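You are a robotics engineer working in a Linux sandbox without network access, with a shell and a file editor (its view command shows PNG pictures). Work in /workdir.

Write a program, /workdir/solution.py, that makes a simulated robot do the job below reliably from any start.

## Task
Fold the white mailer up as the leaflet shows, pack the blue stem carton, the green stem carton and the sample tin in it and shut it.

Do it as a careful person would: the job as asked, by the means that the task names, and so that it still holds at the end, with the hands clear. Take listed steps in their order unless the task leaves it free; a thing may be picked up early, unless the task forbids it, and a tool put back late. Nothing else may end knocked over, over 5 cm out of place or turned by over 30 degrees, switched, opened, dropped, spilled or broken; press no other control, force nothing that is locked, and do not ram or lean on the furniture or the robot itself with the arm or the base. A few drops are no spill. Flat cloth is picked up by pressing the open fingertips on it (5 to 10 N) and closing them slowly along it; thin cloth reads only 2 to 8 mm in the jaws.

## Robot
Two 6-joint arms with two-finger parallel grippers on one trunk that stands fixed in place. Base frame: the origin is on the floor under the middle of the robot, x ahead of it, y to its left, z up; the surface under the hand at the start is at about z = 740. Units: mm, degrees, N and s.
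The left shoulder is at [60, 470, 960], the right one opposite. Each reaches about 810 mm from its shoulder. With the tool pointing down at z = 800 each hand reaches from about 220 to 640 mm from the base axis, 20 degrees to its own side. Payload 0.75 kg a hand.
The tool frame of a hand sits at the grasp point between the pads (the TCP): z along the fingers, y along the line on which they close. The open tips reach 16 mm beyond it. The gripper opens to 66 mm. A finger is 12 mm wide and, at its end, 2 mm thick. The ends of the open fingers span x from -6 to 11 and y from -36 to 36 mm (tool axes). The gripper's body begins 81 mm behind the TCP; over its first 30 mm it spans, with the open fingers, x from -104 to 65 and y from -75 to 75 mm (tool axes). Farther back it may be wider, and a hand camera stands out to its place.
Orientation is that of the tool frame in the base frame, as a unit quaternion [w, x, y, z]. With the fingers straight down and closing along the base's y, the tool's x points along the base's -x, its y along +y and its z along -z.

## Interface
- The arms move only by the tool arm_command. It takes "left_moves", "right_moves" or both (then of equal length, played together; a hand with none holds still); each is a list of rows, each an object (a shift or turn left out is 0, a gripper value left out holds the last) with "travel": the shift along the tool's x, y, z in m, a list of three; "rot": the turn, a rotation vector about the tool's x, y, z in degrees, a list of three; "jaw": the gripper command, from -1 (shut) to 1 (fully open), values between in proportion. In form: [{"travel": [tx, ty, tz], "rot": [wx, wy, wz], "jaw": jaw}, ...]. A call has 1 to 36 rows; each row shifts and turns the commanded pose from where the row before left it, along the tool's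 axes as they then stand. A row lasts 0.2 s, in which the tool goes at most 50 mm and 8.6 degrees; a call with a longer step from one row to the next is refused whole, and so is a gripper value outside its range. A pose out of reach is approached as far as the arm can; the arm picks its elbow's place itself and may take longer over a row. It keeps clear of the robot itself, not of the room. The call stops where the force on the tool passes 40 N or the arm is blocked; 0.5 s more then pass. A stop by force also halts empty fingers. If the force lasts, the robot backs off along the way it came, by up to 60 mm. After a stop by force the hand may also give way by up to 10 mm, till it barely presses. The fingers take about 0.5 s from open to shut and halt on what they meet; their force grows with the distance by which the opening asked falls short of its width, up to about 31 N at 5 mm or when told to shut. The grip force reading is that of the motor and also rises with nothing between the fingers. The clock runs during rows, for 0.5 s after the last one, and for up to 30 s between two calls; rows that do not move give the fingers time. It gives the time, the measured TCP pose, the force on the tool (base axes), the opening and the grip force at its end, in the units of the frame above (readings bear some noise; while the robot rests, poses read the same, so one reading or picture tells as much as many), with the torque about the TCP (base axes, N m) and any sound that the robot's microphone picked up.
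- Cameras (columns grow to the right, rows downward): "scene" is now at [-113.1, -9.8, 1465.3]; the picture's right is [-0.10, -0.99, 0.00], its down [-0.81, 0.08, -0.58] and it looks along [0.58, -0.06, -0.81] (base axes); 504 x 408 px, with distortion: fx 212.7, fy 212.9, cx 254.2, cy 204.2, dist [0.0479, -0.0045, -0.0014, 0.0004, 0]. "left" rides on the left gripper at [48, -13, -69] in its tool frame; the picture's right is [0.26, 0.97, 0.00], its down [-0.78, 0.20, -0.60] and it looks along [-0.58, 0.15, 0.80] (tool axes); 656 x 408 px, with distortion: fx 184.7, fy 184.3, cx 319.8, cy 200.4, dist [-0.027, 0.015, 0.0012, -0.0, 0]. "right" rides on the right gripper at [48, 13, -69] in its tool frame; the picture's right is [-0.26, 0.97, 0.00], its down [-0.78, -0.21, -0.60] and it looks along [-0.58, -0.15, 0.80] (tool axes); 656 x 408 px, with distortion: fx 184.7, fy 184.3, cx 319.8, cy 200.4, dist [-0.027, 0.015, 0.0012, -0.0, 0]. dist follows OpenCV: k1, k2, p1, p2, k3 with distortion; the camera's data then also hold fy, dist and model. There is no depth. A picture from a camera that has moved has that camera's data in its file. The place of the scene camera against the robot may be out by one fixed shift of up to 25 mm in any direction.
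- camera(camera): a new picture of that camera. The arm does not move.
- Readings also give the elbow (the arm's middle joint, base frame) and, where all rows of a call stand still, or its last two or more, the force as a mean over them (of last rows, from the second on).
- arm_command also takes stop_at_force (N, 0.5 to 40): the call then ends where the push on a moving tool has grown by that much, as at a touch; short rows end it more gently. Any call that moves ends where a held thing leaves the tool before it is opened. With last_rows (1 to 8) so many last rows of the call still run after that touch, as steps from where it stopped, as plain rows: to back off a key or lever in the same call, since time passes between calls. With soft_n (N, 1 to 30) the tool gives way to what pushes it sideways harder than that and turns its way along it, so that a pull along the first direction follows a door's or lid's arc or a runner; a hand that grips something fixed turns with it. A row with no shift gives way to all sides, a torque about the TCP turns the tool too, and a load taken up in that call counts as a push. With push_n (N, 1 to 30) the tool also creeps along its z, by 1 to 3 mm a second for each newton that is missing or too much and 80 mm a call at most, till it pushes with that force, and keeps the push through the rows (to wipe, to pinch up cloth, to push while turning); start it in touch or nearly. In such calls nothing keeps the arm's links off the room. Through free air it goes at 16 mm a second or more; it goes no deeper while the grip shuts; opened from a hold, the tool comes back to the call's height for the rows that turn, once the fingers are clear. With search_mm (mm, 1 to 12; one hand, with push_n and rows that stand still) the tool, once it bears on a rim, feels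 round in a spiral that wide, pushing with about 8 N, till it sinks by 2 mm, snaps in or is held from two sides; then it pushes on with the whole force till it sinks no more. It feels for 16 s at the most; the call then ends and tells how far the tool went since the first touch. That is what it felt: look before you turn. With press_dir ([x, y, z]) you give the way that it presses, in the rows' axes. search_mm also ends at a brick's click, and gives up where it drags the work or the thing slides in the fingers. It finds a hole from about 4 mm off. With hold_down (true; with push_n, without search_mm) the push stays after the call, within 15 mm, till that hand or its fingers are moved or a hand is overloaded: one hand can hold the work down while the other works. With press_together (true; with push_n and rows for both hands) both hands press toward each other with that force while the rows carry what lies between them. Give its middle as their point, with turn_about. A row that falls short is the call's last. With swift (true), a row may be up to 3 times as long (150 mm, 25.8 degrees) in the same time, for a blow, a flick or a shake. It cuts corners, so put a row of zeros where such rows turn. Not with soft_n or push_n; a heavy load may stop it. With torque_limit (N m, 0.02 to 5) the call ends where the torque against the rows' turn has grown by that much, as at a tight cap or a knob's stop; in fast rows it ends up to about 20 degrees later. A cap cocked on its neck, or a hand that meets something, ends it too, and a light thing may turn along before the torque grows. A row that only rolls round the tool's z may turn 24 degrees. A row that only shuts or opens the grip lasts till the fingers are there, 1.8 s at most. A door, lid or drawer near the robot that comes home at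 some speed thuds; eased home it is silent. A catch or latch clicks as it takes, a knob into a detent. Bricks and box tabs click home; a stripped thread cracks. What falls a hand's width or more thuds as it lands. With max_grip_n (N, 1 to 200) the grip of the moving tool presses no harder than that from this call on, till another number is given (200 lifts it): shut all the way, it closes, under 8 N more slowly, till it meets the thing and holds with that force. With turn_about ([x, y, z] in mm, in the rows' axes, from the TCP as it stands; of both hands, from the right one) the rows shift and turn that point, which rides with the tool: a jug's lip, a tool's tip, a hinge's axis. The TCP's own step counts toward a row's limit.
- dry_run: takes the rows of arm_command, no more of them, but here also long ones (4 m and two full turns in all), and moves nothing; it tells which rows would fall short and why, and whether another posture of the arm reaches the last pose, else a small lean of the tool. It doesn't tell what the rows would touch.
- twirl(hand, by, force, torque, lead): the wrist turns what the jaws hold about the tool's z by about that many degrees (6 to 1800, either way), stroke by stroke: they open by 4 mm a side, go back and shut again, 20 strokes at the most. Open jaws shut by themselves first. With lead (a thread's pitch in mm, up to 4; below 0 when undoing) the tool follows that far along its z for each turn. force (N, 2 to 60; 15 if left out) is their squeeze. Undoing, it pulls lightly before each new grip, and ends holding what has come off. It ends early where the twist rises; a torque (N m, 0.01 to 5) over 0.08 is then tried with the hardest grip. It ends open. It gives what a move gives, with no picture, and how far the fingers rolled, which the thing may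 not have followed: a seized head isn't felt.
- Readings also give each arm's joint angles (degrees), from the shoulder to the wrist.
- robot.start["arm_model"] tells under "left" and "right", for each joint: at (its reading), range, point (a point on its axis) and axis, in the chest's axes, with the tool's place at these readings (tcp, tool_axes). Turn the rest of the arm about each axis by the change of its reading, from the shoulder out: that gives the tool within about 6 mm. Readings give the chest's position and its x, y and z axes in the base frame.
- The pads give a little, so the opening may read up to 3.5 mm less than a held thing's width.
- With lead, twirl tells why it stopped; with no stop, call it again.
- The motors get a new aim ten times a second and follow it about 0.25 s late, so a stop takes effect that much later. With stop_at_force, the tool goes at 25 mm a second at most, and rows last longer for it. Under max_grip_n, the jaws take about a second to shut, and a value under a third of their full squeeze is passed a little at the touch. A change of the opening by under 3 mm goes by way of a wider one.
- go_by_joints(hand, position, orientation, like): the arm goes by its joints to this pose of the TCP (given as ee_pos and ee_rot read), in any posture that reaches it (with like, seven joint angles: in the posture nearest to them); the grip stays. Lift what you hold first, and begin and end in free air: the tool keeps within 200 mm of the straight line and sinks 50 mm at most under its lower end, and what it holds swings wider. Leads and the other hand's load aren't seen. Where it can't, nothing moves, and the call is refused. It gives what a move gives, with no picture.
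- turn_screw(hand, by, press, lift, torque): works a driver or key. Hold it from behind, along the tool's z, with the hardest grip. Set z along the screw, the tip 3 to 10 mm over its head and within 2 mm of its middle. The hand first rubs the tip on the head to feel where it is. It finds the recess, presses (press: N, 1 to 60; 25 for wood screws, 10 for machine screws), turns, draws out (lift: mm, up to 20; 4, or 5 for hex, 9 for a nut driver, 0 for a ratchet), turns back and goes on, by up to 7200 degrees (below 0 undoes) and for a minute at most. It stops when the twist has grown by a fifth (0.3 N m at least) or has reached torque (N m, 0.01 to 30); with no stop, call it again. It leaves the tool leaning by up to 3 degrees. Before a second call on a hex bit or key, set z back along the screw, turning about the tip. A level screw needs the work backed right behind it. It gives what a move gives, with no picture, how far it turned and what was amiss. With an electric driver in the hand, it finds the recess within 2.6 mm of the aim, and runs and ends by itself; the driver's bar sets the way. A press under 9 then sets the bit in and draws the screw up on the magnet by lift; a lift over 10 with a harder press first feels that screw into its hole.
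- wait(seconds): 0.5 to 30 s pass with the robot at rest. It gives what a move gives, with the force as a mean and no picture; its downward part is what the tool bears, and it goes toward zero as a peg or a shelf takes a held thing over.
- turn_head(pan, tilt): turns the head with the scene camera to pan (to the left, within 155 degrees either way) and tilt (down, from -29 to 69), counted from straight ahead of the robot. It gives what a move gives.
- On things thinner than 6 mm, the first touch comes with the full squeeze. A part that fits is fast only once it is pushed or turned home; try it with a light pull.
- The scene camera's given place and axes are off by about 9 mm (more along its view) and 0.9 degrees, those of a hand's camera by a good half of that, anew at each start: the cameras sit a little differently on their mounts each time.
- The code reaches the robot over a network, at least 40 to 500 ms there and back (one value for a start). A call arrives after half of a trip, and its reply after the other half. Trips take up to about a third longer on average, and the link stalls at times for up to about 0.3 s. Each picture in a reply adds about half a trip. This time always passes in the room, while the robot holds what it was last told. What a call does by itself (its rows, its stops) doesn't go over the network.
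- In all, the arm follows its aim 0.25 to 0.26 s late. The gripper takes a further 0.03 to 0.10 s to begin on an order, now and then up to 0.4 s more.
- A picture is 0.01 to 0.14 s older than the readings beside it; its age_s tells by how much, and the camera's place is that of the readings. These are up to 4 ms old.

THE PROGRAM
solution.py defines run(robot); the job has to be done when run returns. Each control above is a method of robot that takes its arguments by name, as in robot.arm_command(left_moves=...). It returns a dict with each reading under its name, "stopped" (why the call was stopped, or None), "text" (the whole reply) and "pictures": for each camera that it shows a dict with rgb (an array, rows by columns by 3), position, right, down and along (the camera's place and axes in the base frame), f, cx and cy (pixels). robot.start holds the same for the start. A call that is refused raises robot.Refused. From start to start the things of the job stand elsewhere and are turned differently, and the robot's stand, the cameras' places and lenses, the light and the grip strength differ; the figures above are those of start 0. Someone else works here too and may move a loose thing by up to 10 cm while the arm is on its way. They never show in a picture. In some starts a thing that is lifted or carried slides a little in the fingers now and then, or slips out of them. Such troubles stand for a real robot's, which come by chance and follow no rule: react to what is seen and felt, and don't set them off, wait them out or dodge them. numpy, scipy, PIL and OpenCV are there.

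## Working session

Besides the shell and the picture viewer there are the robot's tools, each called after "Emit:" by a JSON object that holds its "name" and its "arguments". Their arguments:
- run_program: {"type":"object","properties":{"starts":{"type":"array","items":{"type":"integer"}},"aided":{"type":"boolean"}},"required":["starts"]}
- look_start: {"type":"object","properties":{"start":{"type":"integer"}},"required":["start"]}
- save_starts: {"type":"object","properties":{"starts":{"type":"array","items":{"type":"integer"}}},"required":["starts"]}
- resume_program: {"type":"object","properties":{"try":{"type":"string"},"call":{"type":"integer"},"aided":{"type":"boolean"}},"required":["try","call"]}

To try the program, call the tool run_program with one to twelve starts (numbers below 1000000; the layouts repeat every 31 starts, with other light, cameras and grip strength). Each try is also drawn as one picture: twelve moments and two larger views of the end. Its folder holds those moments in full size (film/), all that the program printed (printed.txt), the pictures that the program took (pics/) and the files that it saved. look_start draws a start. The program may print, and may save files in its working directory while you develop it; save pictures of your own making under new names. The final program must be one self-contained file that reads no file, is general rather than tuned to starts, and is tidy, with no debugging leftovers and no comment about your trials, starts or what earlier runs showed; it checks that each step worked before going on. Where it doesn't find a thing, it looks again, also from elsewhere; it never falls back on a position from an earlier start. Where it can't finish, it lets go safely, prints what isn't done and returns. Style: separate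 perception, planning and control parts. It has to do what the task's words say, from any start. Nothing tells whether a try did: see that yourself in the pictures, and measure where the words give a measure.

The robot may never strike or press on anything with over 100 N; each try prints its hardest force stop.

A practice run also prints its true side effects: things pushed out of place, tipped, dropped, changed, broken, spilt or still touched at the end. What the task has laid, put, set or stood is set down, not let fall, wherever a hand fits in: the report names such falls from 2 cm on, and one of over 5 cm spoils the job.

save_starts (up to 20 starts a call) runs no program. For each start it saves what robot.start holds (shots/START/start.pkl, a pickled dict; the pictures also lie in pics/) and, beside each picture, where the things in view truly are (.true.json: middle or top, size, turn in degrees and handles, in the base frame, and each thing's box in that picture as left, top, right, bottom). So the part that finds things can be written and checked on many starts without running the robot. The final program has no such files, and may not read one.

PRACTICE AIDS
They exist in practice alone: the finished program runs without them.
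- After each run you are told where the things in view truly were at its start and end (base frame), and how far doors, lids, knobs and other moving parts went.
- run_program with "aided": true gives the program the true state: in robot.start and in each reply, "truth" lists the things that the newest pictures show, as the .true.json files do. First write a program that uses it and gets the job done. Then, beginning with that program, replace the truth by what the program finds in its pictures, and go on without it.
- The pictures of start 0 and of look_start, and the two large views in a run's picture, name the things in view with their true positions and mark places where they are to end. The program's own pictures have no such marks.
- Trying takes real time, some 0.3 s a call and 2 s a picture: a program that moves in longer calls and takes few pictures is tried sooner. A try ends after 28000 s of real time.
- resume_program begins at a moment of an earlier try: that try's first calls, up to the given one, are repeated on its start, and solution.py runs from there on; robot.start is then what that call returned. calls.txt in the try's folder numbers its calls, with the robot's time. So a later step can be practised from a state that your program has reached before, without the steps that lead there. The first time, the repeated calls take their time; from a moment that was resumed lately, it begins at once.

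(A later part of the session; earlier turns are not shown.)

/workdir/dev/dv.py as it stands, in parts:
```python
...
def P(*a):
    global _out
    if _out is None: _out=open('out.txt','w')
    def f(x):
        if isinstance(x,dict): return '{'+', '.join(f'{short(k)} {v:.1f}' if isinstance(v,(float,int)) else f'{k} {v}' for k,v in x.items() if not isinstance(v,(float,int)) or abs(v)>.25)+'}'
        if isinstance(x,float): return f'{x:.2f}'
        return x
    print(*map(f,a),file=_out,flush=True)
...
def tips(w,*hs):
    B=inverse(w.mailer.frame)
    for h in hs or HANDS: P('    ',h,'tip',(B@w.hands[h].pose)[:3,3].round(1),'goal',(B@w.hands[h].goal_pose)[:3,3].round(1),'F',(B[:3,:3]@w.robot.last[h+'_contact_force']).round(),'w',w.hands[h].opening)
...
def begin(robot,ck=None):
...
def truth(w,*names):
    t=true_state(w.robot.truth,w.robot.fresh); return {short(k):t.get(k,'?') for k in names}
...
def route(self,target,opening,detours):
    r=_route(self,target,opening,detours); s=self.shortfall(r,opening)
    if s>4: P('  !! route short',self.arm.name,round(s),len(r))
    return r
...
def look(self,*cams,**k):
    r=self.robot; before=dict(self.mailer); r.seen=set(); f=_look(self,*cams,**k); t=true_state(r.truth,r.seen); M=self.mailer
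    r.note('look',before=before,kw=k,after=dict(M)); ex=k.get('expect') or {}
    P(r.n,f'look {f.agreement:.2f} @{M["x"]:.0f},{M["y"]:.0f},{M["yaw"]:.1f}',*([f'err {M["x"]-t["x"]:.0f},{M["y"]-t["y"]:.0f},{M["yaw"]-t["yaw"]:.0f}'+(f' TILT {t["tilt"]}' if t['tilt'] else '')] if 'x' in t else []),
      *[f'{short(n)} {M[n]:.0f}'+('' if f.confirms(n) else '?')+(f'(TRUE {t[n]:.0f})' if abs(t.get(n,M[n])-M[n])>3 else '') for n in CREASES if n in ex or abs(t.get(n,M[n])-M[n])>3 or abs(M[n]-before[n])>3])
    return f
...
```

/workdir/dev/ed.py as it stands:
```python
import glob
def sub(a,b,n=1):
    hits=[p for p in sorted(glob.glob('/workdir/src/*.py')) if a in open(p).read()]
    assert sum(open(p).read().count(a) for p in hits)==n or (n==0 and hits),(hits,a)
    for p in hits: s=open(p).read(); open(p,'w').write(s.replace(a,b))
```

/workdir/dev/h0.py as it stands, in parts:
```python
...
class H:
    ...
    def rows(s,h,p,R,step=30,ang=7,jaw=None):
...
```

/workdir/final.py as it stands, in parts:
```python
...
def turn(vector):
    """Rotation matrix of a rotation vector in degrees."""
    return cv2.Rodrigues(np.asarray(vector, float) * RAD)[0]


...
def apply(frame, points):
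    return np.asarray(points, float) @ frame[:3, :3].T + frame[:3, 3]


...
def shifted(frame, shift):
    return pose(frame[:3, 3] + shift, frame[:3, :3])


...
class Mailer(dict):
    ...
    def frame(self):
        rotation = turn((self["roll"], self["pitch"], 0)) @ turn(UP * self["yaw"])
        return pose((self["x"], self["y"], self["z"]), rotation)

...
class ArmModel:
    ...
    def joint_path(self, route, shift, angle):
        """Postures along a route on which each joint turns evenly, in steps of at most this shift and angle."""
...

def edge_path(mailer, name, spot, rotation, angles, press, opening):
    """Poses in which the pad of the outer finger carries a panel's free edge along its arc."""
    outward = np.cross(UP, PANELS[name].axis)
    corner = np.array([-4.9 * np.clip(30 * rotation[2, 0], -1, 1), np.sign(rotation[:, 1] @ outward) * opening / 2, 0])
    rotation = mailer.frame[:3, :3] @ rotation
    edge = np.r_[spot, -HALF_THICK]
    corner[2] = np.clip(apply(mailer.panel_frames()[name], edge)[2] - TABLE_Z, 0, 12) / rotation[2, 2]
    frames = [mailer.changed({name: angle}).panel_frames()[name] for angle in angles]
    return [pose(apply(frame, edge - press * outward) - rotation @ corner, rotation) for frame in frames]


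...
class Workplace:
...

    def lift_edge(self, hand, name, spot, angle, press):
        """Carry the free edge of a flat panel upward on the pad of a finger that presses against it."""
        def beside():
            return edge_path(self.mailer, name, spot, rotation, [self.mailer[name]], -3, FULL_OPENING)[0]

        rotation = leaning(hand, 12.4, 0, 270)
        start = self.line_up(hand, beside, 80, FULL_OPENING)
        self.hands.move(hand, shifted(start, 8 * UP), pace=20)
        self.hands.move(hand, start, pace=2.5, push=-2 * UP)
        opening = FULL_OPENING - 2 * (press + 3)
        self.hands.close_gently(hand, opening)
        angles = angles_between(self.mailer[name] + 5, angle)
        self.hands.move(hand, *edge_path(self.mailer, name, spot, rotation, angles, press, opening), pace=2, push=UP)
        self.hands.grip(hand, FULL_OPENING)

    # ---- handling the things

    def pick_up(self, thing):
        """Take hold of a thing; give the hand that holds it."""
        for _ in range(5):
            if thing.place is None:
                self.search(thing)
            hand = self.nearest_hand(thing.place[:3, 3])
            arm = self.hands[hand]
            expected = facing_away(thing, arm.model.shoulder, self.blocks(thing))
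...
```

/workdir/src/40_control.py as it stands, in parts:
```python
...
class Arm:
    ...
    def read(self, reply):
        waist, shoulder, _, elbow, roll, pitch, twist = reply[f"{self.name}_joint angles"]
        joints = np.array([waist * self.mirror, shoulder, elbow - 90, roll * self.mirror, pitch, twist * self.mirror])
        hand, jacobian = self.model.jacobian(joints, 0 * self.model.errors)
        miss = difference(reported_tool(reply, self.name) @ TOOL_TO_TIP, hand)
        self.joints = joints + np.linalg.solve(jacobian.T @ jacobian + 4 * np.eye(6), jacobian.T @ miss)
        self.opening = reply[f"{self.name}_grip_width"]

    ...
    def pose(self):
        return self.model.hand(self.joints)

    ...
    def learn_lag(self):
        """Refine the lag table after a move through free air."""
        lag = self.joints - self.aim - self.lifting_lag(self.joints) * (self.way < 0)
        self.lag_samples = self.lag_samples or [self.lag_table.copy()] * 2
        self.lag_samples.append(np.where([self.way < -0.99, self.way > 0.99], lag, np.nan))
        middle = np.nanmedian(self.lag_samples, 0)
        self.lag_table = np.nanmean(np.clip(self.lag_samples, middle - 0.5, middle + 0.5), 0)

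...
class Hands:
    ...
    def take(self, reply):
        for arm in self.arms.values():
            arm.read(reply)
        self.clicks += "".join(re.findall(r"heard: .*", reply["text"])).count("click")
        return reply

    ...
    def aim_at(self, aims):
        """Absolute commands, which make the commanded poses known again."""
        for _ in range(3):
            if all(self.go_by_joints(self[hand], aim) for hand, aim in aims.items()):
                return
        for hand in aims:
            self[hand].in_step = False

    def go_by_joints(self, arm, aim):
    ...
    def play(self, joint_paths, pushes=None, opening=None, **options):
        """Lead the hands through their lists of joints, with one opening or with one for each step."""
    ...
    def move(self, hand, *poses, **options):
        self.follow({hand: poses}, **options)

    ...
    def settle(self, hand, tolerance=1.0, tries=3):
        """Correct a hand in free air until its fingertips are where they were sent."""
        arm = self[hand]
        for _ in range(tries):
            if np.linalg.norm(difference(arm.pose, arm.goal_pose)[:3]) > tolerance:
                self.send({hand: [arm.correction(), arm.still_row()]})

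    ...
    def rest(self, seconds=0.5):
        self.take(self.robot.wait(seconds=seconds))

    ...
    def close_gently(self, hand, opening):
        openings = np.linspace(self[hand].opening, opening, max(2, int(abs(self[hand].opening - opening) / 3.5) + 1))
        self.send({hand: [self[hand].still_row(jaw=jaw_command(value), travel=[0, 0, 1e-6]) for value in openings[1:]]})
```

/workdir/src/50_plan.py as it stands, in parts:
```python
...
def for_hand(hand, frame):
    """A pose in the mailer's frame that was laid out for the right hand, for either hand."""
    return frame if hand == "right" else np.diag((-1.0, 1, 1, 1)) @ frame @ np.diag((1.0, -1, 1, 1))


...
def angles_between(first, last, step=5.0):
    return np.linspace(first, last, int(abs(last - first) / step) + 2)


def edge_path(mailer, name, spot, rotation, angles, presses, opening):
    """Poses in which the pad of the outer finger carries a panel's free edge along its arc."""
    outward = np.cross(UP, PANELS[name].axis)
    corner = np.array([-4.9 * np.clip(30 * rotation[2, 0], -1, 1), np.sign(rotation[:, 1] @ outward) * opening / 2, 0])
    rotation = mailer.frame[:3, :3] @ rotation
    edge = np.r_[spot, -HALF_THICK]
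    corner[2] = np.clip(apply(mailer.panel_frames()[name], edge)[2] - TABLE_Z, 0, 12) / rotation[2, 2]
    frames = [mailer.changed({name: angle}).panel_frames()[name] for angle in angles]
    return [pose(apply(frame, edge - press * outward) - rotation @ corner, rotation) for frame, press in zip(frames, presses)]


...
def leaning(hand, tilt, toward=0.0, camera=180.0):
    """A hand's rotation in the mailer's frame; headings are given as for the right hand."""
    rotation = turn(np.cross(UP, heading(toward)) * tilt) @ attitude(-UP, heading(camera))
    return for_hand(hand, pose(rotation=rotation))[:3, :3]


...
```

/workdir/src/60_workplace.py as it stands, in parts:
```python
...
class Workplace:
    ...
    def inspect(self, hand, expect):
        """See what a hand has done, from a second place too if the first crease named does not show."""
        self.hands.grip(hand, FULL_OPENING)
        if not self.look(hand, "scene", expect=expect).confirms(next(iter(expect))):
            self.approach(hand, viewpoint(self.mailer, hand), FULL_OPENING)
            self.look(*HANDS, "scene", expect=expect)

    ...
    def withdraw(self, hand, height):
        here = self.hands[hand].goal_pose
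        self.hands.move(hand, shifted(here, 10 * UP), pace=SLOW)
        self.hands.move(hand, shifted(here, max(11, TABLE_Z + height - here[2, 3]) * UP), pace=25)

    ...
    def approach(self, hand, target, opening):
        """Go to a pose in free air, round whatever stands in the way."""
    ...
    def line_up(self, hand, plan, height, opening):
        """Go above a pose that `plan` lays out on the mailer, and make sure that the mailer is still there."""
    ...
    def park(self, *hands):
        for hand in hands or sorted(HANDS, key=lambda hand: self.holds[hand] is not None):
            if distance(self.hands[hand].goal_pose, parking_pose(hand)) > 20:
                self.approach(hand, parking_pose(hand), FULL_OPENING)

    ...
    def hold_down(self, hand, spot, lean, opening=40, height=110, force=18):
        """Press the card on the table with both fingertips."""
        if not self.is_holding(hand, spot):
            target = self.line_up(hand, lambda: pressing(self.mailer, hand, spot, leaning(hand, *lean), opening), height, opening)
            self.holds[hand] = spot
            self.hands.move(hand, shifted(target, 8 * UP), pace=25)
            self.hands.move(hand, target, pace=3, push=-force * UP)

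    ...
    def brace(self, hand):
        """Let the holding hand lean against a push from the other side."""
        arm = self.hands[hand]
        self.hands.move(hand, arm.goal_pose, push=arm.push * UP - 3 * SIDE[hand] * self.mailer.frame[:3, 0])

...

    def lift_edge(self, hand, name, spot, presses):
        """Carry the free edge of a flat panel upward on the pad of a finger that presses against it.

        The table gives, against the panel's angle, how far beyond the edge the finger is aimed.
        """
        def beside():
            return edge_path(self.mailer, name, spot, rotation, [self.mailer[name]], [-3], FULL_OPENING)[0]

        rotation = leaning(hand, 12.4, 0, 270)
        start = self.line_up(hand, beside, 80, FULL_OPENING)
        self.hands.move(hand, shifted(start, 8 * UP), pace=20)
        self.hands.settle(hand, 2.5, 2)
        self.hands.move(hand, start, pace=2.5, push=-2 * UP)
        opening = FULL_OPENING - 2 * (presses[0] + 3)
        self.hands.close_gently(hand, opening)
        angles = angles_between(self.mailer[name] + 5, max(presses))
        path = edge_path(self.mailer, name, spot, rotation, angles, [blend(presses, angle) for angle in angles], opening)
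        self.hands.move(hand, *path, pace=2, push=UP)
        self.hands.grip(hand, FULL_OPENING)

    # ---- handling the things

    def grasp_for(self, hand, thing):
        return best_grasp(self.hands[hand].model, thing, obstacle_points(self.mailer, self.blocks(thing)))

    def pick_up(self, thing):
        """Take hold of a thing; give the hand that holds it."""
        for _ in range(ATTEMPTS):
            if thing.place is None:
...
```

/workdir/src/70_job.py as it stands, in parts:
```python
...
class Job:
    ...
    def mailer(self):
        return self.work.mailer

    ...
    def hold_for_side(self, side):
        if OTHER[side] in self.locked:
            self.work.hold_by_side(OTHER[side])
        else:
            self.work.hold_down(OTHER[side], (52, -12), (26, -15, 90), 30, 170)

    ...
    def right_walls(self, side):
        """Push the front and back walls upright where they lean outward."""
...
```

```bash
cd /workdir/dev; python3 - <<'E'
from ed import sub
sub('''        self.in_step = True  # whether the robot's commanded pose is known to be the aim
''','')
sub('''        self.opening = reply[f"{self.name}_grip_width"]
''','''        self.opening, self.force = reply[f"{self.name}_grip_width"], np.array(reply[f"{self.name}_contact_force"])
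''')
sub('''    def lifting_lag(self, joints):''','''    @property
    def is_slack(self):
        """Whether the hand has ceased to bear on what it should press."""
        return np.linalg.norm(self.push) > 10 and -self.force @ self.push < 0.4 * self.push @ self.push

    def lifting_lag(self, joints):''')
sub('''            if stopped or "out of reach" in reply["text"]:
                aims = {hand: self[hand].aim for hand in HANDS if stopped and hand not in rows}
                self.aim_at({**aims, **{hand: part[done - 1][1] for hand, part in rows.items()}})
''','''            self.aim_at({hand: arm.aim for hand, arm in self.arms.items() if hand not in rows and (stopped or arm.is_slack)})
            if stopped or "out of reach" in reply["text"]:
                self.aim_at({hand: part[done - 1][1] for hand, part in rows.items()})
''')
sub('''        """Absolute commands, which make the commanded poses known again."""
        for _ in range(3):
            if all(self.go_by_joints(self[hand], aim) for hand, aim in aims.items()):
                return
        for hand in aims:
            self[hand].in_step = False
''','''        """Absolute commands, which make the commanded poses known again; tell whether they were all taken."""
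        for _ in range(3):
            replies = [self.go_by_joints(self[hand], aim) for hand, aim in aims.items()]
            if not any(reply and reply["stopped"] for reply in replies):
                return all(replies)
        return False
''')
sub('''        try:
            return not self.take(self.robot.go_by_joints(hand=arm.name, position=tool[:3, 3].tolist(), orientation=[w, x, y, z],
                                                         like=[waist, shoulder, 0, elbow + 90, roll, pitch, twist]))["stopped"]
        except self.robot.Refused:
            arm.in_step = False
            return True
''','''        try:
            return self.take(self.robot.go_by_joints(hand=arm.name, position=tool[:3, 3].tolist(), orientation=[w, x, y, z],
                                                     like=[waist, shoulder, 0, elbow + 90, roll, pitch, twist]))
        except self.robot.Refused:
            return None
''')
sub('''        self.play({hand: arm.model.joint_path(route, 28.0, 5.5)[1:] + [route[-1]] * 2}, opening=opening)
        self.aim_at({hand: arm.aim})
''','''        in_step = self.aim_at({hand: arm.aim})  # small errors of the rows add up
        self.play({hand: arm.model.joint_path(route, 28.0, 5.5)[1:] + [route[-1]] * 2}, opening=opening)
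        if in_step:
            arm.learn_lag()
        else:
            self.aim_at({hand: arm.aim})
''')
E
sed -i "/a.in_step=getattr/d" dv.py; sed -n '/def send/,/def stand_still/p' ../src/40_control.py
```

```text
    def send(self, rows, **options):
        """Play rows for one hand or both.

        Card that slides out of the jaws stops the rows, and so may a jolt at a
        hand that only holds the work down; neither is a reason to give up.
        """
        done, count, jolts = 0, len(next(iter(rows.values()))), 0
        while done < count:
            moves = {f"{hand}_moves": [row for row, _ in part[done:done + ROWS_PER_CALL]] for hand, part in rows.items()}
            reply = self.take(self.robot.arm_command(**moves, **options))
            stopped = reply["stopped"]
            if stopped and "held thing" not in stopped:
                jolts += 1
                holders = [arm for hand, arm in self.arms.items() if hand not in rows and f"{hand} hand" in stopped and arm.push.any()]
                if not holders or jolts > 2:
                    self.stand_still()
                    raise StepFailed("a hand met more force than it may")
                holders[0].aim = holders[0].aim_for(holders[0].goal, 0.8 * holders[0].push)
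            row = re.search(r"row (\d+)", stopped or "")
            done = min(count, done + (int(row[1]) if row else ROWS_PER_CALL))
            self.aim_at({hand: arm.aim for hand, arm in self.arms.items() if hand not in rows and (stopped or arm.is_slack)})
            if stopped or "out of reach" in reply["text"]:
                self.aim_at({hand: part[done - 1][1] for hand, part in rows.items()})

    def stand_still(self):
```

```bash
cd /workdir; cat > solution.py <<'E'
import sys; sys.path.insert(0,'/workdir/dev')
from dv import *
def run(robot):
    job,label=begin(robot,('068_start51',92)); w=job.work; H=w.hands
    grip=H.grip
    def g(h,o,**k):
        tips(w,h); P(truth(w,cur,'x','y','yaw')); grip(h,o,**k)
    H.grip=g
    for cur,y,hold in (("right back ear",75,((5,5),(27,-55,125))),("right front ear",-75,((10, 6), (37, 0, 180)))):
        w.hold_down("left",*hold,force=15.5); w.brace("left")
        for i in range(2):
            w.lift_edge("right",cur,(135.1,y),{0:11,12:18,44:16}); w.withdraw("right",70); w.look("right",expect={cur:(-1,8,30)})
            if w.mailer[cur]>3: break
E
```

```text
(no output)
```

Emit:
{"name": "resume_program", "arguments": {"try": "068_start51", "call": 92, "aided": true}}

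```text
start 51: the program ran to its end; ended at 279 s after 50 calls; force stops 0; side effects: stem mailer is still touched; picture: runs/070_start51/film.png
truly, at the start (base frame, mm): white mailer middle [356.0, -157.0, 741.0], turned -98.0 degrees; blue stem carton middle [471.0, 147.0, 749.0], turned -23.0 degrees; white mailer inside top [360.0, -158.0, 743.0], turned -98.0 degrees; green stem carton middle [339.0, -438.0, 749.0], turned 26.0 degrees; sample tin middle [472.0, -399.0, 748.0], turned -89.0 degrees; white mailer left front ear middle [288.0, -37.0, 741.0], turned to -0.0 degrees (shut 90.0, open 0.0); white mailer left outer wall middle [373.0, -38.0, 741.0], turned to -0.0 degrees (shut 90.0, open 0.0); white mailer left wall top middle [378.0, -4.0, 741.0], turned to 0.0 degrees (shut 90.0, open 0.0); white mailer front wall middle [272.0, -145.0, 741.0], turned to 0.0 degrees (shut 90.0, open 0.0); white mailer left inner wall middle [383.0, 30.0, 741.0], turned to 0.0 degrees (shut 90.0, open 0.0); white mailer left back ear middle [455.0, -62.0, 741.0], turned to 0.0 degrees (shut 90.0, open 0.0); white mailer back wall middle [441.0, -169.0, 741.0], turned to -0.0 degrees (shut 90.0, open 0.0); white mailer right inner wall middle [329.0, -344.0, 741.0], turned to 0.0 degrees (shut 90.0, open 0.0); white mailer right front ear middle [257.0, -253.0, 741.0], turned to -0.0 degrees (shut 90.0, open 0.0); white mailer right wall top middle [334.0, -310.0, 741.0], turned to 0.0 degrees (shut 90.0, open 0.0); white mailer right outer wall middle [339.0, -276.0, 741.0], turned to -0.0 degrees (shut 90.0, open 0.0)
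truly, at the end (base frame, mm): white mailer middle [389.0, -2.0, 741.0], turned -90.0 degrees; blue stem carton middle [555.0, 178.0, 749.0], turned 1.0 degrees; white mailer inside top [393.0, -2.0, 743.0], turned -90.0 degrees; green stem carton middle [339.0, -438.0, 749.0], turned 26.0 degrees; sample tin middle [472.0, -399.0, 748.0], turned -89.0 degrees; white mailer right front ear middle [304.0, -110.0, 749.0], turned to 17.9 degrees (shut 90.0, open 0.0); white mailer back wall middle [474.0, -3.0, 741.0], turned to 0.0 degrees (shut 90.0, open 0.0); white mailer front wall middle [303.0, -2.0, 742.0], turned to 0.0 degrees (shut 90.0, open 0.0); white mailer left outer wall middle [389.0, 118.0, 742.0], turned to 0.2 degrees (shut 90.0, open 0.0); white mailer right outer wall middle [388.0, -122.0, 742.0], turned to 0.1 degrees (shut 90.0, open 0.0); white mailer right wall top middle [388.0, -157.0, 742.0], turned to 0.1 degrees (shut 90.0, open 0.0); white mailer left front ear middle [305.0, 106.0, 742.0], turned to 0.2 degrees (shut 90.0, open 0.0); white mailer left wall top middle [389.0, 152.0, 742.0], turned to -0.0 degrees (shut 90.0, open 0.0); white mailer right inner wall middle [388.0, -192.0, 742.0], turned to -0.1 degrees (shut 90.0, open 0.0); white mailer right back ear middle [472.0, -111.0, 744.0], turned to 6.3 degrees (shut 90.0, open 0.0); white mailer left inner wall middle [389.0, 187.0, 742.0], turned to 0.0 degrees (shut 90.0, open 0.0)
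truly, parts that move: white mailer left front ear turns from 90 (shut) to 0 (open) degrees: -0 at the start, -0 to 0.2 on the way, 0.2 at the end; white mailer left outer wall turns from 90 (shut) to 0 (open) degrees: -0 at the start, -0 to 0.2 on the way, 0.2 at the end; white mailer left wall top turns from 90 (shut) to 0 (open) degrees: 0 at the start, 0 to 0 on the way, -0 at the end; white mailer front wall turns from 90 (shut) to 0 (open) degrees: 0 at the start, 0 to 0.3 on the way, 0 at the end; white mailer left inner wall turns from 90 (shut) to 0 (open) degrees: 0 at the start, 0 to 0 on the way, 0 at the end; white mailer left back ear turns from 90 (shut) to 0 (open) degrees: 0 at the start, 0 to 0 on the way, 0 at the end; white mailer back wall turns from 90 (shut) to 0 (open) degrees: -0 at the start, -0 to -0 on the way, 0 at the end; white mailer right inner wall turns from 90 (shut) to 0 (open) degrees: 0 at the start, -0.1 to 0 on the way, -0.1 at the end
```

```bash
cd /workdir; ./o | cut -c1-150
```

```text
== /workdir/runs/070_start51
96 look 0.99 @383,-11,-90.0 err 1,-5,-1
102 look 0.97 @384,-11,-90.0 err 1,-5,-1
     right tip [93.  74.1 28.6] goal [91.9 75.1 26.6] F [-1.  2. -5.] w 38.60
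{Rbe 6.3, x 385.0, y -5.0, yaw -87.0}
110 look 0.97 @387,-11,-88.1 err 2,-5,-1 Rbe 6
117 look 0.99 @385,-10,-88.1 err 1,-5,-1
123 look 1.00 @386,-11,-88.2 err 1,-5,-1
     right tip [106.6 -77.2  19.3] goal [ 92.  -74.9  27. ] F [17. -5. -5.] w 41.60
{Rfe 18.8, x 387.0, y -4.0, yaw -89.0}
131 look 0.99 @389,-9,-89.8 err 2,-5,-1 Rfe 0
134 look 1.00 @388,-9,-89.7 err 1,-5,-1
     right tip [101.6 -73.6  23.9] goal [ 91.9 -74.8  26.5] F [ 5.  0. -5.] w 38.90
{Rfe 37.5, x 389.0, y -2.0, yaw -90.0}
142 look 0.98 @390,-7,-90.8 err 1,-5,-1 Rfe 16
02:24:14
```

```bash
cd /workdir; cat > solution.py <<'E'
import sys; sys.path.insert(0,'/workdir/dev')
from dv import *
def run(robot):
    job,label=begin(robot,('068_start56',334)); w=job.work; H=w.hands; side='left'
    job.hold_for_side(side); job.right_walls(side); w.brace('right')
    send=H.send
    def chunks(rows,**o):
        (h,r),=rows.items()
        if len(r)>30 and w.hands[h].push[2]==1:
            for a,b in ((0,1),(1,3),(3,6),(6,10),(10,15),(15,20),(20,28),(28,40),(40,199)):
                send({h:r[a:b]},**o); tips(w,h); P(truth(w,'left outer','left top','left inner','x','y','yaw'))
        else:
            send(rows,**o); tips(w,h)
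    H.send=chunks
    for i in range(2):
        w.lift_edge(side,'left outer',(-220,0),{0:8,80:8}); H.send=send
        H.move(side, shifted(H[side].goal_pose, 20 * UP + 70 * SIDE[side] * w.mailer.frame[:3, 0]))
        w.inspect(side, {'left outer': (-1, 33, 65)}); H.send=chunks
        if w.mailer["left outer"]>20: break
E
```

```text
(no output)
```

Emit:
{"name": "resume_program", "arguments": {"try": "068_start56", "call": 334, "aided": true}}

```text
start 56: the program ran to its end; ended at 869 s after 54 calls; force stops 1, the hardest at 40 N; side effects: stem mailer right roll is still touched; picture: runs/071_start56/film.png
truly, at the start (base frame, mm): white mailer middle [342.0, -164.0, 741.0], turned -62.0 degrees; blue stem carton middle [423.0, 106.0, 749.0], turned 28.0 degrees; white mailer inside top [345.0, -162.0, 743.0], turned -62.0 degrees; green stem carton middle [316.0, -405.0, 749.0], turned 17.0 degrees; sample tin middle [541.0, -327.0, 748.0], turned -107.0 degrees; white mailer left wall top middle [270.0, -27.0, 741.0], turned to 0.0 degrees (shut 90.0, open 0.0); white mailer left inner wall middle [254.0, 3.0, 741.0], turned to 0.0 degrees (shut 90.0, open 0.0); white mailer left outer wall middle [286.0, -58.0, 741.0], turned to -0.0 degrees (shut 90.0, open 0.0); white mailer left back ear middle [366.0, -29.0, 741.0], turned to 0.0 degrees (shut 90.0, open 0.0); white mailer left front ear middle [217.0, -107.0, 741.0], turned to -0.0 degrees (shut 90.0, open 0.0); white mailer left lid wing middle [445.0, 3.0, 741.0], turned to 0.0 degrees (shut 90.0, open 0.0); white mailer back wall middle [418.0, -124.0, 741.0], turned to -0.0 degrees (shut 90.0, open 0.0); white mailer front wall middle [266.0, -204.0, 741.0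], turned to 0.0 degrees (shut 90.0, open 0.0); white mailer lid middle [492.0, -85.0, 741.0], turned to -0.0 degrees (shut 90.0, open 0.0); white mailer right front ear middle [318.0, -299.0, 741.0], turned to -0.0 degrees (shut 90.0, open 0.0); white mailer right inner wall middle [430.0, -332.0, 741.0], turned to 0.0 degrees (shut 90.0, open 0.0)
truly, at the end (base frame, mm): white mailer middle [393.0, -17.0, 741.0], turned -95.0 degrees; blue stem carton middle [563.0, 168.0, 749.0], turned 0.0 degrees; white mailer inside top [397.0, -18.0, 743.0], turned -95.0 degrees; green stem carton middle [316.0, -405.0, 749.0], turned 17.0 degrees; sample tin middle [541.0, -327.0, 748.0], turned -107.0 degrees; white mailer right wall top middle [386.0, -101.0, 805.0], turned to 80.7 degrees (shut 90.0, open 0.0); white mailer right outer wall middle [386.0, -105.0, 773.0], turned to 90.4 degrees (shut 90.0, open 0.0); white mailer right inner wall middle [386.0, -98.0, 775.0], turned to 98.5 degrees (shut 90.0, open 0.0); white mailer right front ear middle [357.0, -100.0, 771.0], turned to 90.0 degrees (shut 90.0, open 0.0); white mailer right back ear middle [418.0, -105.0, 773.0], turned to 90.0 degrees (shut 90.0, open 0.0); white mailer right lid wing middle [445.0, -122.0, 857.0], turned to 0.1 degrees (shut 90.0, open 0.0); white mailer left lid wing middle [460.0, 78.0, 857.0], turned to 0.8 degrees (shut 90.0, open 0.0); white mailer front wall middle [340.0, -13.0, 773.0], turned to 91.1 degrees (shut 90.0, open 0.0); white mailer lid middle [453.0, -22.0, 857.0], turned to 0.6 degrees (shut 90.0, open 0.0); white mailer back wall middle [448.0, -22.0, 773.0], turned to 86.8 degrees (shut 90.0, open 0.0); white mailer left back ear middle [432.0, 68.0, 773.0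], turned to 82.7 degrees (shut 90.0, open 0.0)
truly, parts that move: white mailer left wall top turns from 90 (shut) to 0 (open) degrees: 0 at the start, -0.4 to 9.4 on the way, -0.1 at the end; white mailer left inner wall turns from 90 (shut) to 0 (open) degrees: 0 at the start, -0.4 to 8.9 on the way, 0.1 at the end; white mailer left outer wall turns from 90 (shut) to 0 (open) degrees: -0 at the start, -0.1 to 5.9 on the way, 0.4 at the end; white mailer left back ear turns from 90 (shut) to 0 (open) degrees: 0 at the start, -71 to 143.7 on the way, 82.7 at the end; white mailer left front ear turns from 90 (shut) to 0 (open) degrees: -0 at the start, -46.3 to 166.1 on the way, 96.8 at the end; white mailer left lid wing turns from 90 (shut) to 0 (open) degrees: 0 at the start, 0 to 4.4 on the way, 0.8 at the end; white mailer back wall turns from 90 (shut) to 0 (open) degrees: -0 at the start, -0 to 160.5 on the way, 86.8 at the end; white mailer front wall turns from 90 (shut) to 0 (open) degrees: 0 at the start, 0 to 153.4 on the way, 91.1 at the end
```

```bash
cd /workdir; ./o | cut -c1-150
```

```text
== /workdir/runs/071_start56
344 look 0.93 @390,-15,-93.0 err -1,2,-0 front 91 back 87
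     left tip [-191.4    0.8   83.6] goal [-190.8   -0.    84.5] F [ -8. -11.   1.] w 65.70
348 look 0.89 @390,-15,-93.1 err -1,2,-0
     left tip [-189.1   -0.6   14.3] goal [-190.8   -0.    12.3] F [0. 1. 5.] w 65.70
     left tip [-190.7    0.    12.6] goal [-190.8   -0.    12.3] F [3. 2. 4.] w 65.70
     left tip [-192.2   -0.9    6. ] goal [-190.8   -0.     4.3] F [-2. -2. 14.] w 65.90
     left tip [-196.8    0.2    3.4] goal [-190.8   -0.     4.3] F [-9. -7. 12.] w 45.10
     left tip [-197.4    0.     3.5] goal [-89.8  -0.  126.3] F [ 1.  7. -9.] w 44.30
{x 391.0, y -17.0, yaw -94.0}
     left tip [-196.6   -0.2    7. ] goal [-89.8  -0.  126.3] F [ 2.  8. -7.] w 44.90
{Louter 1.1, x 391.0, y -17.0, yaw -94.0}
     left tip [-196.7    0.5   11.9] goal [-89.8  -0.  126.3] F [-5. -1. -8.] w 44.70
{Louter 2.4, Ltop 1.2, Linner 0.9, x 392.0, y -17.0, yaw -94.0}
     left tip [-195.8    1.1   18.7] goal [-89.8  -0.  126.3] F [-7. -2. -8.] w 44.90
{Louter 3.2, Ltop 3.7, Linner 3.3, x 392.0, y -17.0, yaw -94.0}
     left tip [-193.6    1.4   27.9] goal [-89.8  -0.  126.3] F [-5. -2. -7.] w 44.90
{Louter 4.2, Ltop 6.9, Linner 6.6, x 392.0, y -17.0, yaw -94.0}
     left tip [-191.1    1.6   36.7] goal [-89.8  -0.  126.3] F [-5. -2. -7.] w 44.70
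{Louter 5.9, Ltop 9.4, Linner 8.9, x 392.0, y -17.0, yaw -94.0}
     left tip [-181.4    0.2   51.9] goal [-89.8  -0.  126.3] F [ 1.  5. -7.] w 43.90
{Louter 0.3, Ltop -0.4, Linner -0.4, x 392.0, y -17.0, yaw -94.0}
     left tip [-173.     0.8   69.4] goal [-89.8  -0.  126.3] F [-1. -1. -7.] w 43.90
{Louter 0.3, Ltop -0.4, Linner -0.4, x 392.0, y -17.0, yaw -94.0}
     left tip [-89.7  -0.8 127.3] goal [-89.8  -0.  126.3] F [-12. -12.  -1.] w 43.90
{Louter ?, Ltop ?, Linner ?, x 392.0, y -17.0, yaw -94.0}
     left tip [-89.4  -0.9 127.1] goal [-89.8  -0.  126.3] F [-7. -7.  2.] w 65.70
367 look 0.82 @390,-15,-93.6 err -2,2,0 Louter -1
     left tip [-188.9    0.9   85.7] goal [-190.7   -0.    83.9] F [1. 2. 6.] w 65.70
370 look 0.90 @390,-15,-93.5 err -2,2,0
     left tip [-190.3    0.7   13.7] goal [-190.8   -0.    12.8] F [2. 3. 4.] w 65.70
     left tip [-190.9   -0.7    5.8] goal [-190.8   -0.     4.8] F [ 0.  0. 11.] w 65.90
     left tip [-196.6    0.6    3.4] goal [-190.8   -0.     4.8] F [-7. -1. 11.] w 45.40
     left tip [-197.2   -0.4    3.7] goal [-89.8  -0.  126.3] F [ 0.  5. -8.] w 44.70
{Louter 0.4, Ltop -0.3, Linner -0.4, x 392.0, y -17.0, yaw -94.0}
     left tip [-197.1   -0.5    7.8] goal [-89.8  -0.  126.3] F [-0.  5. -7.] w 44.90
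{Louter 1.7, Ltop 0.3, x 392.0, y -17.0, yaw -94.0}
     left tip [-196.7   -0.3   12.9] goal [-89.8  -0.  126.3] F [-5. -3. -9.] w 45.10
{Louter 2.6, Ltop 1.7, Linner 1.4, x 392.0, y -17.0, yaw -94.0}
     left tip [-195.2    1.4   19.8] goal [-89.8  -0.  126.3] F [-5.  1. -8.] w 45.40
{Louter 2.7, Ltop 4.6, Linner 4.4, x 393.0, y -17.0, yaw -94.0}
     left tip [-193.7    2.1   28.2] goal [-89.8  -0.  126.3] F [-7. -2. -8.] w 45.10
{Louter 3.8, Ltop 7.4, Linner 7.0, x 393.0, y -18.0, yaw -94.0}
     left tip [-191.3    2.1   36.8] goal [-89.8  -0.  126.3] F [-6. -2. -8.] w 44.90
{Louter 5.9, Ltop 9.3, Linner 8.8, x 393.0, y -18.0, yaw -95.0}
     left tip [-181.7    0.6   51.1] goal [-89.8  -0.  126.3] F [-2. -1. -9.] w 44.10
{Louter 0.4, x 393.0, y -18.0, yaw -95.0}
     left tip [-172.     0.9   70.5] goal [-89.8  -0.  126.3] F [-1. -1. -8.] w 44.10
{Louter 0.4, x 393.0, y -18.0, yaw -95.0}
     left tip [-89.1   0.2 128.5] goal [-89.8  -0.  126.3] F [-13. -13.  -2.] w 44.10
{Louter ?, Ltop ?, Linner ?, x 393.0, y -17.0, yaw -95.0}
     left tip [-88.3   0.9 128.4] goal [-89.8  -0.  126.3] F [3. 4. 3.] w 65.90
388 look 0.84 @391,-15,-94.2 err -2,2,1 Louter -0
02:45:54
```

```bash
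cd /workdir/dev; python3 - <<'E'
from ed import sub
sub('''    return [pose(apply(frame, edge - press * outward) - rotation @ corner, rotation) for frame, press in zip(frames, presses)]''',
'''    return [pose(apply(frame, edge - press * outward) - rotation @ corner, rotation) for frame in frames]''')
sub("def edge_path(mailer, name, spot, rotation, angles, presses, opening):","def edge_path(mailer, name, spot, rotation, angles, press, opening):")
s=open('/workdir/src/60_workplace.py').read()
a=s.index('    def lift_edge'); b=s.index('    # ---- handling the things')
s=s[:a]+'''    def lift_edge(self, hand, name, spot, angle, press):
        """Carry the free edge of a flat panel upward on the pad of a finger that presses against it.

        A small lift, held for a while, first leaves the edge high enough for the fingertip to get under it.
        """
        def arc(angles, press=press, opening=FULL_OPENING - 2 * (press + 3)):
            return edge_path(self.mailer, name, spot, leaning(hand, 12.4, 0, 270), angles, press, opening)

        start = self.line_up(hand, lambda: arc([self.mailer[name]], -3, FULL_OPENING)[0], 80, FULL_OPENING)
        first = self.mailer[name]
        self.hands.move(hand, shifted(start, 8 * UP), pace=20)
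        self.hands.settle(hand, 2.5, 2)
        self.hands.move(hand, start, pace=2.5, push=-2 * UP)
        if first < 3:
            self.hands.close_gently(hand, FULL_OPENING - 2 * (press + 3))
            self.hands.move(hand, *arc(angles_between(5, 12)), pace=2, push=UP)
            self.hands.rest(2 * SETTING_TIME)
            self.hands.move(hand, start, pace=2.5, push=-2 * UP)
            self.hands.close_gently(hand, FULL_OPENING)
        self.hands.close_gently(hand, FULL_OPENING - 2 * (press + 3))
        self.hands.move(hand, *arc(angles_between(first + 5, angle)), pace=2, push=UP)
        self.hands.grip(hand, FULL_OPENING)

'''+s[b:]
open('/workdir/src/60_workplace.py','w').write(s)
E
cd ..; cat > solution.py <<'E'
import sys; sys.path.insert(0,'/workdir/dev')
from dv import *
def run(robot):
    job,label=begin(robot,('068_start56',334)); w=job.work; H=w.hands; side='left'
    job.hold_for_side(side); job.right_walls(side); w.brace('right')
    send=H.send
    def chunks(rows,**o):
        (h,r),=rows.items()
        send(rows,**o); tips(w,h); P(str(truth(w,'left outer','left top','left inner')))
    H.send=chunks
    for i in range(2):
        w.lift_edge(side,'left outer',(-220,0),80,8); H.send=send
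        H.move(side, shifted(H[side].goal_pose, 20 * UP + 70 * SIDE[side] * w.mailer.frame[:3, 0]))
        w.inspect(side, {'left outer': (-1, 33, 65)}); H.send=chunks
        if w.mailer["left outer"]>20: break
E
```

```text
(no output)
```

Emit:
{"name": "resume_program", "arguments": {"try": "068_start56", "call": 334, "aided": true}}

```text
start 56: the program ran to its end; ended at 899 s after 50 calls; force stops 0; side effects: stem mailer right roll is still touched; picture: runs/072_start56/film.png
truly, at the start (base frame, mm): white mailer middle [342.0, -164.0, 741.0], turned -62.0 degrees; blue stem carton middle [423.0, 106.0, 749.0], turned 28.0 degrees; white mailer inside top [345.0, -162.0, 743.0], turned -62.0 degrees; green stem carton middle [316.0, -405.0, 749.0], turned 17.0 degrees; sample tin middle [541.0, -327.0, 748.0], turned -107.0 degrees; white mailer left wall top middle [270.0, -27.0, 741.0], turned to 0.0 degrees (shut 90.0, open 0.0); white mailer left inner wall middle [254.0, 3.0, 741.0], turned to 0.0 degrees (shut 90.0, open 0.0); white mailer left outer wall middle [286.0, -58.0, 741.0], turned to -0.0 degrees (shut 90.0, open 0.0); white mailer left back ear middle [366.0, -29.0, 741.0], turned to 0.0 degrees (shut 90.0, open 0.0); white mailer left front ear middle [217.0, -107.0, 741.0], turned to -0.0 degrees (shut 90.0, open 0.0); white mailer left lid wing middle [445.0, 3.0, 741.0], turned to 0.0 degrees (shut 90.0, open 0.0); white mailer back wall middle [418.0, -124.0, 741.0], turned to -0.0 degrees (shut 90.0, open 0.0); white mailer front wall middle [266.0, -204.0, 741.0], turned to 0.0 degrees (shut 90.0, open 0.0); white mailer lid middle [492.0, -85.0, 741.0], turned to -0.0 degrees (shut 90.0,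 open 0.0); white mailer right front ear middle [318.0, -299.0, 741.0], turned to -0.0 degrees (shut 90.0, open 0.0); white mailer right inner wall middle [430.0, -332.0, 741.0], turned to 0.0 degrees (shut 90.0, open 0.0)
truly, at the end (base frame, mm): white mailer middle [393.0, -17.0, 741.0], turned -95.0 degrees; blue stem carton middle [563.0, 168.0, 749.0], turned 0.0 degrees; white mailer inside top [397.0, -18.0, 743.0], turned -95.0 degrees; green stem carton middle [316.0, -405.0, 749.0], turned 17.0 degrees; sample tin middle [541.0, -327.0, 748.0], turned -107.0 degrees; white mailer right wall top middle [387.0, -101.0, 805.0], turned to 80.9 degrees (shut 90.0, open 0.0); white mailer right outer wall middle [386.0, -105.0, 773.0], turned to 90.4 degrees (shut 90.0, open 0.0); white mailer right inner wall middle [387.0, -98.0, 774.0], turned to 98.4 degrees (shut 90.0, open 0.0); white mailer right front ear middle [357.0, -99.0, 771.0], turned to 90.1 degrees (shut 90.0, open 0.0); white mailer right back ear middle [418.0, -104.0, 773.0], turned to 90.0 degrees (shut 90.0, open 0.0); white mailer right lid wing middle [445.0, -122.0, 857.0], turned to -0.2 degrees (shut 90.0, open 0.0); white mailer left lid wing middle [461.0, 78.0, 857.0], turned to 0.7 degrees (shut 90.0, open 0.0); white mailer front wall middle [340.0, -13.0, 773.0], turned to 91.1 degrees (shut 90.0, open 0.0); white mailer lid middle [453.0, -22.0, 857.0], turned to 0.4 degrees (shut 90.0, open 0.0); white mailer back wall middle [449.0, -22.0, 773.0], turned to 86.8 degrees (shut 90.0, open 0.0); white mailer left back ear middle [432.0, 68.0, 773.0], turned to 82.6 degrees (shut 90.0, open 0.0)
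truly, parts that move: white mailer left wall top turns from 90 (shut) to 0 (open) degrees: 0 at the start, -0.1 to 8.7 on the way, 0.1 at the end; white mailer left inner wall turns from 90 (shut) to 0 (open) degrees: 0 at the start, 0 to 8.4 on the way, 0.2 at the end; white mailer left outer wall turns from 90 (shut) to 0 (open) degrees: -0 at the start, -0.1 to 4.5 on the way, -0 at the end; white mailer left back ear turns from 90 (shut) to 0 (open) degrees: 0 at the start, 0 to 82.8 on the way, 82.6 at the end; white mailer left front ear turns from 90 (shut) to 0 (open) degrees: -0 at the start, -0 to 96.9 on the way, 96.8 at the end; white mailer left lid wing turns from 90 (shut) to 0 (open) degrees: 0 at the start, 0 to 0.8 on the way, 0.7 at the end; white mailer back wall turns from 90 (shut) to 0 (open) degrees: -0 at the start, -0 to 86.9 on the way, 86.8 at the end; white mailer front wall turns from 90 (shut) to 0 (open) degrees: 0 at the start, 0 to 91.2 on the way, 91.1 at the end
```

```bash
cd /workdir; ./o | cut -c1-150 | tr -d "'" | sed -z 's/\n{/ {/g'
```

```text
== /workdir/runs/072_start56
344 look 0.92 @390,-15,-93.2 err -2,2,1 front 91 back 87
     left tip [-190.7    0.3   83.6] goal [-190.8   -0.    84.7] F [ -8. -12.   1.] w 65.70 {Louter: -0.0, Ltop: -0.1, Linner: 0.1}
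348 look 0.93 @390,-14,-93.2 err -2,3,1
     left tip [-189.6   -0.1   14.2] goal [-190.7   -0.    12.2] F [3. 2. 5.] w 65.70 {Louter: -0.0, Ltop: -0.1, Linner: 0.1}
     left tip [-190.7   -1.     5.8] goal [-190.8   -0.     4.2] F [ 0.  1. 10.] w 65.50 {Louter: -0.0, Ltop: -0.1, Linner: 0.1}
     left tip [-196.4   -0.3    3.4] goal [-190.8   -0.     4.2] F [-6. -2. 11.] w 45.60 {Louter: -0.1, Ltop: -0.1, Linner: 0.0}
     left tip [-193.6    1.2   26.3] goal [-188.1   -0.    29. ] F [-6. -2. -9.] w 45.40 {Louter: 4.4, Ltop: 6.0, Linner: 5.6}
     left tip [-195.6    1.4    3.4] goal [-190.8   -0.     4.2] F [-2.  3. 10.] w 45.10 {Louter: -0.0, Ltop: -0.0, Linner: -0.0}
     left tip [-190.4    1.2    5.9] goal [-190.8   -0.     4.2] F [5. 1. 2.] w 64.70 {Louter: 0.0, Ltop: -0.0, Linner: -0.0}
     left tip [-196.6    3.4    5. ] goal [-190.8   -0.     4.2] F [3. 6. 1.] w 43.90 {Louter: 0.0, Ltop: -0.0, Linner: -0.0}
     left tip [-89.5  -0.  127.7] goal [-89.8  -0.  126.3] F [-11. -12.  -1.] w 43.90 {Louter: ?, Ltop: ?, Linner: ?}
     left tip [-89.    0.3 127.8] goal [-89.8  -0.  126.3] F [-1. -1.  3.] w 65.70 {Louter: ?, Ltop: ?, Linner: ?}
364 look 0.88 @391,-16,-93.8 err -1,1,0 Louter -0
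     left tip [-188.8   -0.5   87.1] goal [-190.8   -0.    84.7] F [3. 2. 6.] w 65.70 {Louter: 0.2, Ltop: -0.0, Linner: -0.0}
367 look 0.93 @391,-16,-93.7 err -1,1,0
     left tip [-189.2    1.3   15.7] goal [-190.8   -0.    12.8] F [3. 4. 5.] w 65.70 {Louter: 0.2, Ltop: -0.0, Linner: -0.0}
     left tip [-190.    -0.2   11.4] goal [-190.8   -0.    12.8] F [2. 2. 5.] w 65.70 {Louter: 0.2, Ltop: -0.0, Linner: -0.0}
     left tip [-192.3   -1.7    5.5] goal [-190.8   -0.     4.8] F [-1. -1. 12.] w 65.70 {Louter: 0.2, Ltop: -0.0, Linner: -0.0}
     left tip [-198.9   -0.9    3.5] goal [-190.8   -0.     4.8] F [-7. -3. 14.] w 45.60 {Louter: 0.2, Ltop: -0.0, Linner: -0.0}
     left tip [-194.4    0.8   25.4] goal [-188.1   -0.    29. ] F [-8. -4. -9.] w 45.40 {Louter: 2.9, Ltop: 7.2, Linner: 6.9}
     left tip [-196.8    1.2    3.4] goal [-190.8   -0.     4.8] F [-2.  2. 11.] w 44.70 {Louter: -0.0, Ltop: 0.1, Linner: 0.2}
     left tip [-191.5    0.7    5.7] goal [-190.8   -0.     4.8] F [6. 2. 3.] w 64.50 {Louter: 0.0, Ltop: 0.1, Linner: 0.2}
     left tip [-197.7    3.5    4.8] goal [-190.8   -0.     4.8] F [3. 5. 2.] w 43.70 {Louter: 0.0, Ltop: 0.1, Linner: 0.2}
     left tip [-90.9  -0.  127.2] goal [-89.8  -0.  126.3] F [-12. -12.  -1.] w 43.50 {Louter: ?, Ltop: ?, Linner: ?}
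     left tip [-90.4  -0.6 127. ] goal [-89.8  -0.  126.3] F [-11. -12.  -3.] w 65.50 {Louter: ?, Ltop: ?, Linner: ?}
384 look 0.88 @392,-15,-94.1 err -1,2,1 Louter -1
02:51:45
```

```bash
cd /workdir; cat > dev/xl.py <<'E'
from dv import *
SPOT={'back ear':(135.1,75),'front ear':(135.1,-75),'outer':(220,0),'wing':(131.2,180)}
def trial(w,hand,part,tilt=12.4,roll=0,twist=0,down=2,after=0,press=9,angle=30):
    H=w.hands; name=f'{hand} {part}'; spot=np.multiply(SPOT[part],(SIDE[hand],1))
    R=for_hand(hand,pose(rotation=turn(UP*twist)@turn(X_AXIS*roll)@leaning('right',tilt,0,270)))[:3,:3]
    op=FULL_OPENING-2*(press+3)
    def arc(angles,press=press,opening=op): return edge_path(w.mailer,name,spot,R,angles,press,opening)
    start=arc([0],-3,FULL_OPENING)[0]
    w.approach(hand,shifted(start,50*UP),FULL_OPENING)
    H.move(hand,shifted(start,8*UP),pace=20); H.settle(hand,2.5,2); H.move(hand,start,pace=2.5,push=-down*UP)
    t0=truth(w,name); H.close_gently(hand,op)
    if after: H.move(hand,start,push=-after*UP); H.rest(1)
    tips(w,hand); t1=truth(w,name)
    H.move(hand,*arc(angles_between(5,angle)),pace=2,push=UP); t2=truth(w,name); tips(w,hand)
    H.grip(hand,FULL_OPENING); H.move(hand,shifted(H[hand].goal_pose,30*UP+15*SIDE[hand]*w.mailer.frame[:3,0]))
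    P('TRIAL',name,dict(tilt=tilt,roll=roll,twist=twist,down=down,after=after),*[list(t.values())[0] for t in (t0,t1,t2,truth(w,name))])
    w.look(hand)
E
cat > solution.py <<'E'
import sys; sys.path.insert(0,'/workdir/dev')
from xl import *
def run(robot):
    job,label=begin(robot,('068_start51',92)); w=job.work; H=w.hands
    w.hold_down("left",(10,6),(37,0,180),force=17); w.brace("left")
    trial(w,'right','front ear',tilt=5,angle=44)
    trial(w,'right','back ear',after=15,angle=44)
    w.park('right'); w.park('left')
    w.hold_down("right",(10,6),(37,0,180),force=17); w.brace("right")
    trial(w,'left','front ear',tilt=28,angle=44)
    trial(w,'left','back ear',roll=12,twist=0,down=5,angle=44)
E
```

```text
(no output)
```

Emit:
{"name": "resume_program", "arguments": {"try": "068_start51", "call": 92, "aided": true}}

```text
start 51: the program ran to its end; ended at 298 s after 59 calls; force stops 0; side effects: stem mailer is still touched; picture: runs/073_start51/film.png
truly, at the start (base frame, mm): white mailer middle [356.0, -157.0, 741.0], turned -98.0 degrees; blue stem carton middle [471.0, 147.0, 749.0], turned -23.0 degrees; white mailer inside top [360.0, -158.0, 743.0], turned -98.0 degrees; green stem carton middle [339.0, -438.0, 749.0], turned 26.0 degrees; sample tin middle [472.0, -399.0, 748.0], turned -89.0 degrees; white mailer left front ear middle [288.0, -37.0, 741.0], turned to -0.0 degrees (shut 90.0, open 0.0); white mailer left outer wall middle [373.0, -38.0, 741.0], turned to -0.0 degrees (shut 90.0, open 0.0); white mailer left wall top middle [378.0, -4.0, 741.0], turned to 0.0 degrees (shut 90.0, open 0.0); white mailer front wall middle [272.0, -145.0, 741.0], turned to 0.0 degrees (shut 90.0, open 0.0);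 white mailer left inner wall middle [383.0, 30.0, 741.0], turned to 0.0 degrees (shut 90.0, open 0.0); white mailer left back ear middle [455.0, -62.0, 741.0], turned to 0.0 degrees (shut 90.0, open 0.0); white mailer back wall middle [441.0, -169.0, 741.0], turned to -0.0 degrees (shut 90.0, open 0.0); white mailer right inner wall middle [329.0, -344.0, 741.0], turned to 0.0 degrees (shut 90.0, open 0.0); white mailer right front ear middle [257.0, -253.0, 741.0], turned to -0.0 degrees (shut 90.0, open 0.0); white mailer right wall top middle [334.0, -310.0, 741.0], turned to 0.0 degrees (shut 90.0, open 0.0); white mailer right outer wall middle [339.0, -276.0, 741.0], turned to -0.0 degrees (shut 90.0, open 0.0)
truly, at the end (base frame, mm): white mailer middle [385.0, -7.0, 741.0], turned -89.0 degrees; blue stem carton middle [555.0, 178.0, 749.0], turned 1.0 degrees; white mailer inside top [389.0, -7.0, 743.0], turned -89.0 degrees; green stem carton middle [339.0, -438.0, 749.0], turned 26.0 degrees; sample tin middle [472.0, -399.0, 748.0], turned -89.0 degrees; white mailer left back ear middle [467.0, 104.0, 743.0], turned to 3.4 degrees (shut 90.0, open 0.0); white mailer back wall middle [471.0, -5.0, 741.0], turned to 0.0 degrees (shut 90.0, open 0.0); white mailer front wall middle [300.0, -9.0, 742.0], turned to 0.1 degrees (shut 90.0, open 0.0); white mailer right outer wall middle [388.0, -127.0, 742.0], turned to 0.1 degrees (shut 90.0, open 0.0); white mailer left outer wall middle [383.0, 113.0, 742.0], turned to 0.2 degrees (shut 90.0, open 0.0); white mailer left wall top middle [382.0, 148.0, 742.0], turned to -0.0 degrees (shut 90.0, open 0.0); white mailer right back ear middle [472.0, -114.0, 742.0], turned to 0.1 degrees (shut 90.0, open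 0.0); white mailer left lid wing middle [553.0, 97.0, 742.0], turned to 0.1 degrees (shut 90.0, open 0.0); white mailer right front ear middle [303.0, -117.0, 746.0], turned to 10.4 degrees (shut 90.0, open 0.0); white mailer right wall top middle [388.0, -162.0, 742.0], turned to 0.1 degrees (shut 90.0, open 0.0); white mailer left inner wall middle [381.0, 182.0, 742.0], turned to -0.0 degrees (shut 90.0, open 0.0)
truly, parts that move: white mailer left front ear turns from 90 (shut) to 0 (open) degrees: -0 at the start, -0 to 0.2 on the way, 0 at the end; white mailer left outer wall turns from 90 (shut) to 0 (open) degrees: -0 at the start, -0 to 0.4 on the way, 0.2 at the end; white mailer left wall top turns from 90 (shut) to 0 (open) degrees: 0 at the start, 0 to 0 on the way, -0 at the end; white mailer front wall turns from 90 (shut) to 0 (open) degrees: 0 at the start, 0 to 0.1 on the way, 0.1 at the end; white mailer left inner wall turns from 90 (shut) to 0 (open) degrees: 0 at the start, 0 to 0 on the way, -0 at the end; white mailer left back ear turns from 90 (shut) to 0 (open) degrees: 0 at the start, 0 to 3.4 on the way, 3.4 at the end; white mailer back wall turns from 90 (shut) to 0 (open) degrees: -0 at the start, -0 to 0.1 on the way, 0 at the end; white mailer right inner wall turns from 90 (shut) to 0 (open) degrees: 0 at the start, -0.1 to 0 on the way, -0.1 at the end
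```

```bash
cd /workdir; ./o | cut -c1-150 | grep -v look
```

```text
== /workdir/runs/073_start51
     right tip [113.3 -75.9   0.1] goal [105.2 -75.    1.3] F [10. -2. 16.] w 44.80
     right tip [105.6 -75.6  27.1] goal [ 94.6 -75.   29.4] F [17. -8.  0.] w 45.60
TRIAL right front ear {tilt 5.0, down 2.0} 0.10 0.00 32.50 10.40
     right tip [113.8  75.5   3.1] goal [105.8  75.    5.2] F [ 4. -2. 18.] w 41.90
     right tip [95.1 75.6 34. ] goal [95.  75.  31.7] F [ 1.  0. -7.] w 42.10
TRIAL right back ear {tilt 12.4, down 2.0, after 15.0} 0.10 -0.00 0.00 0.00
     left tip [-114.7  -73.3   10.1] goal [-108.9  -75.    13.9] F [-12.   1.   9.] w 43.20
     left tip [-97.2 -75.2  38.2] goal [-96.9 -74.9  37.4] F [-1. -2. -8.] w 41.60
TRIAL left front ear {tilt 28.0, down 2.0} 0.20 -0.00 0.00 0.00
     left tip [-113.2   79.3    5.1] goal [-105.8   78.4    5.9] F [-2.  1. 18.] w 43.70
     left tip [-94.6  79.6  35.3] goal [-94.9  79.1  32.5] F [-2. -1. -7.] w 42.40
TRIAL left back ear {tilt 12.4, roll 12.0, down 5.0} 0.00 -0.00 3.40 3.40
02:55:40
```

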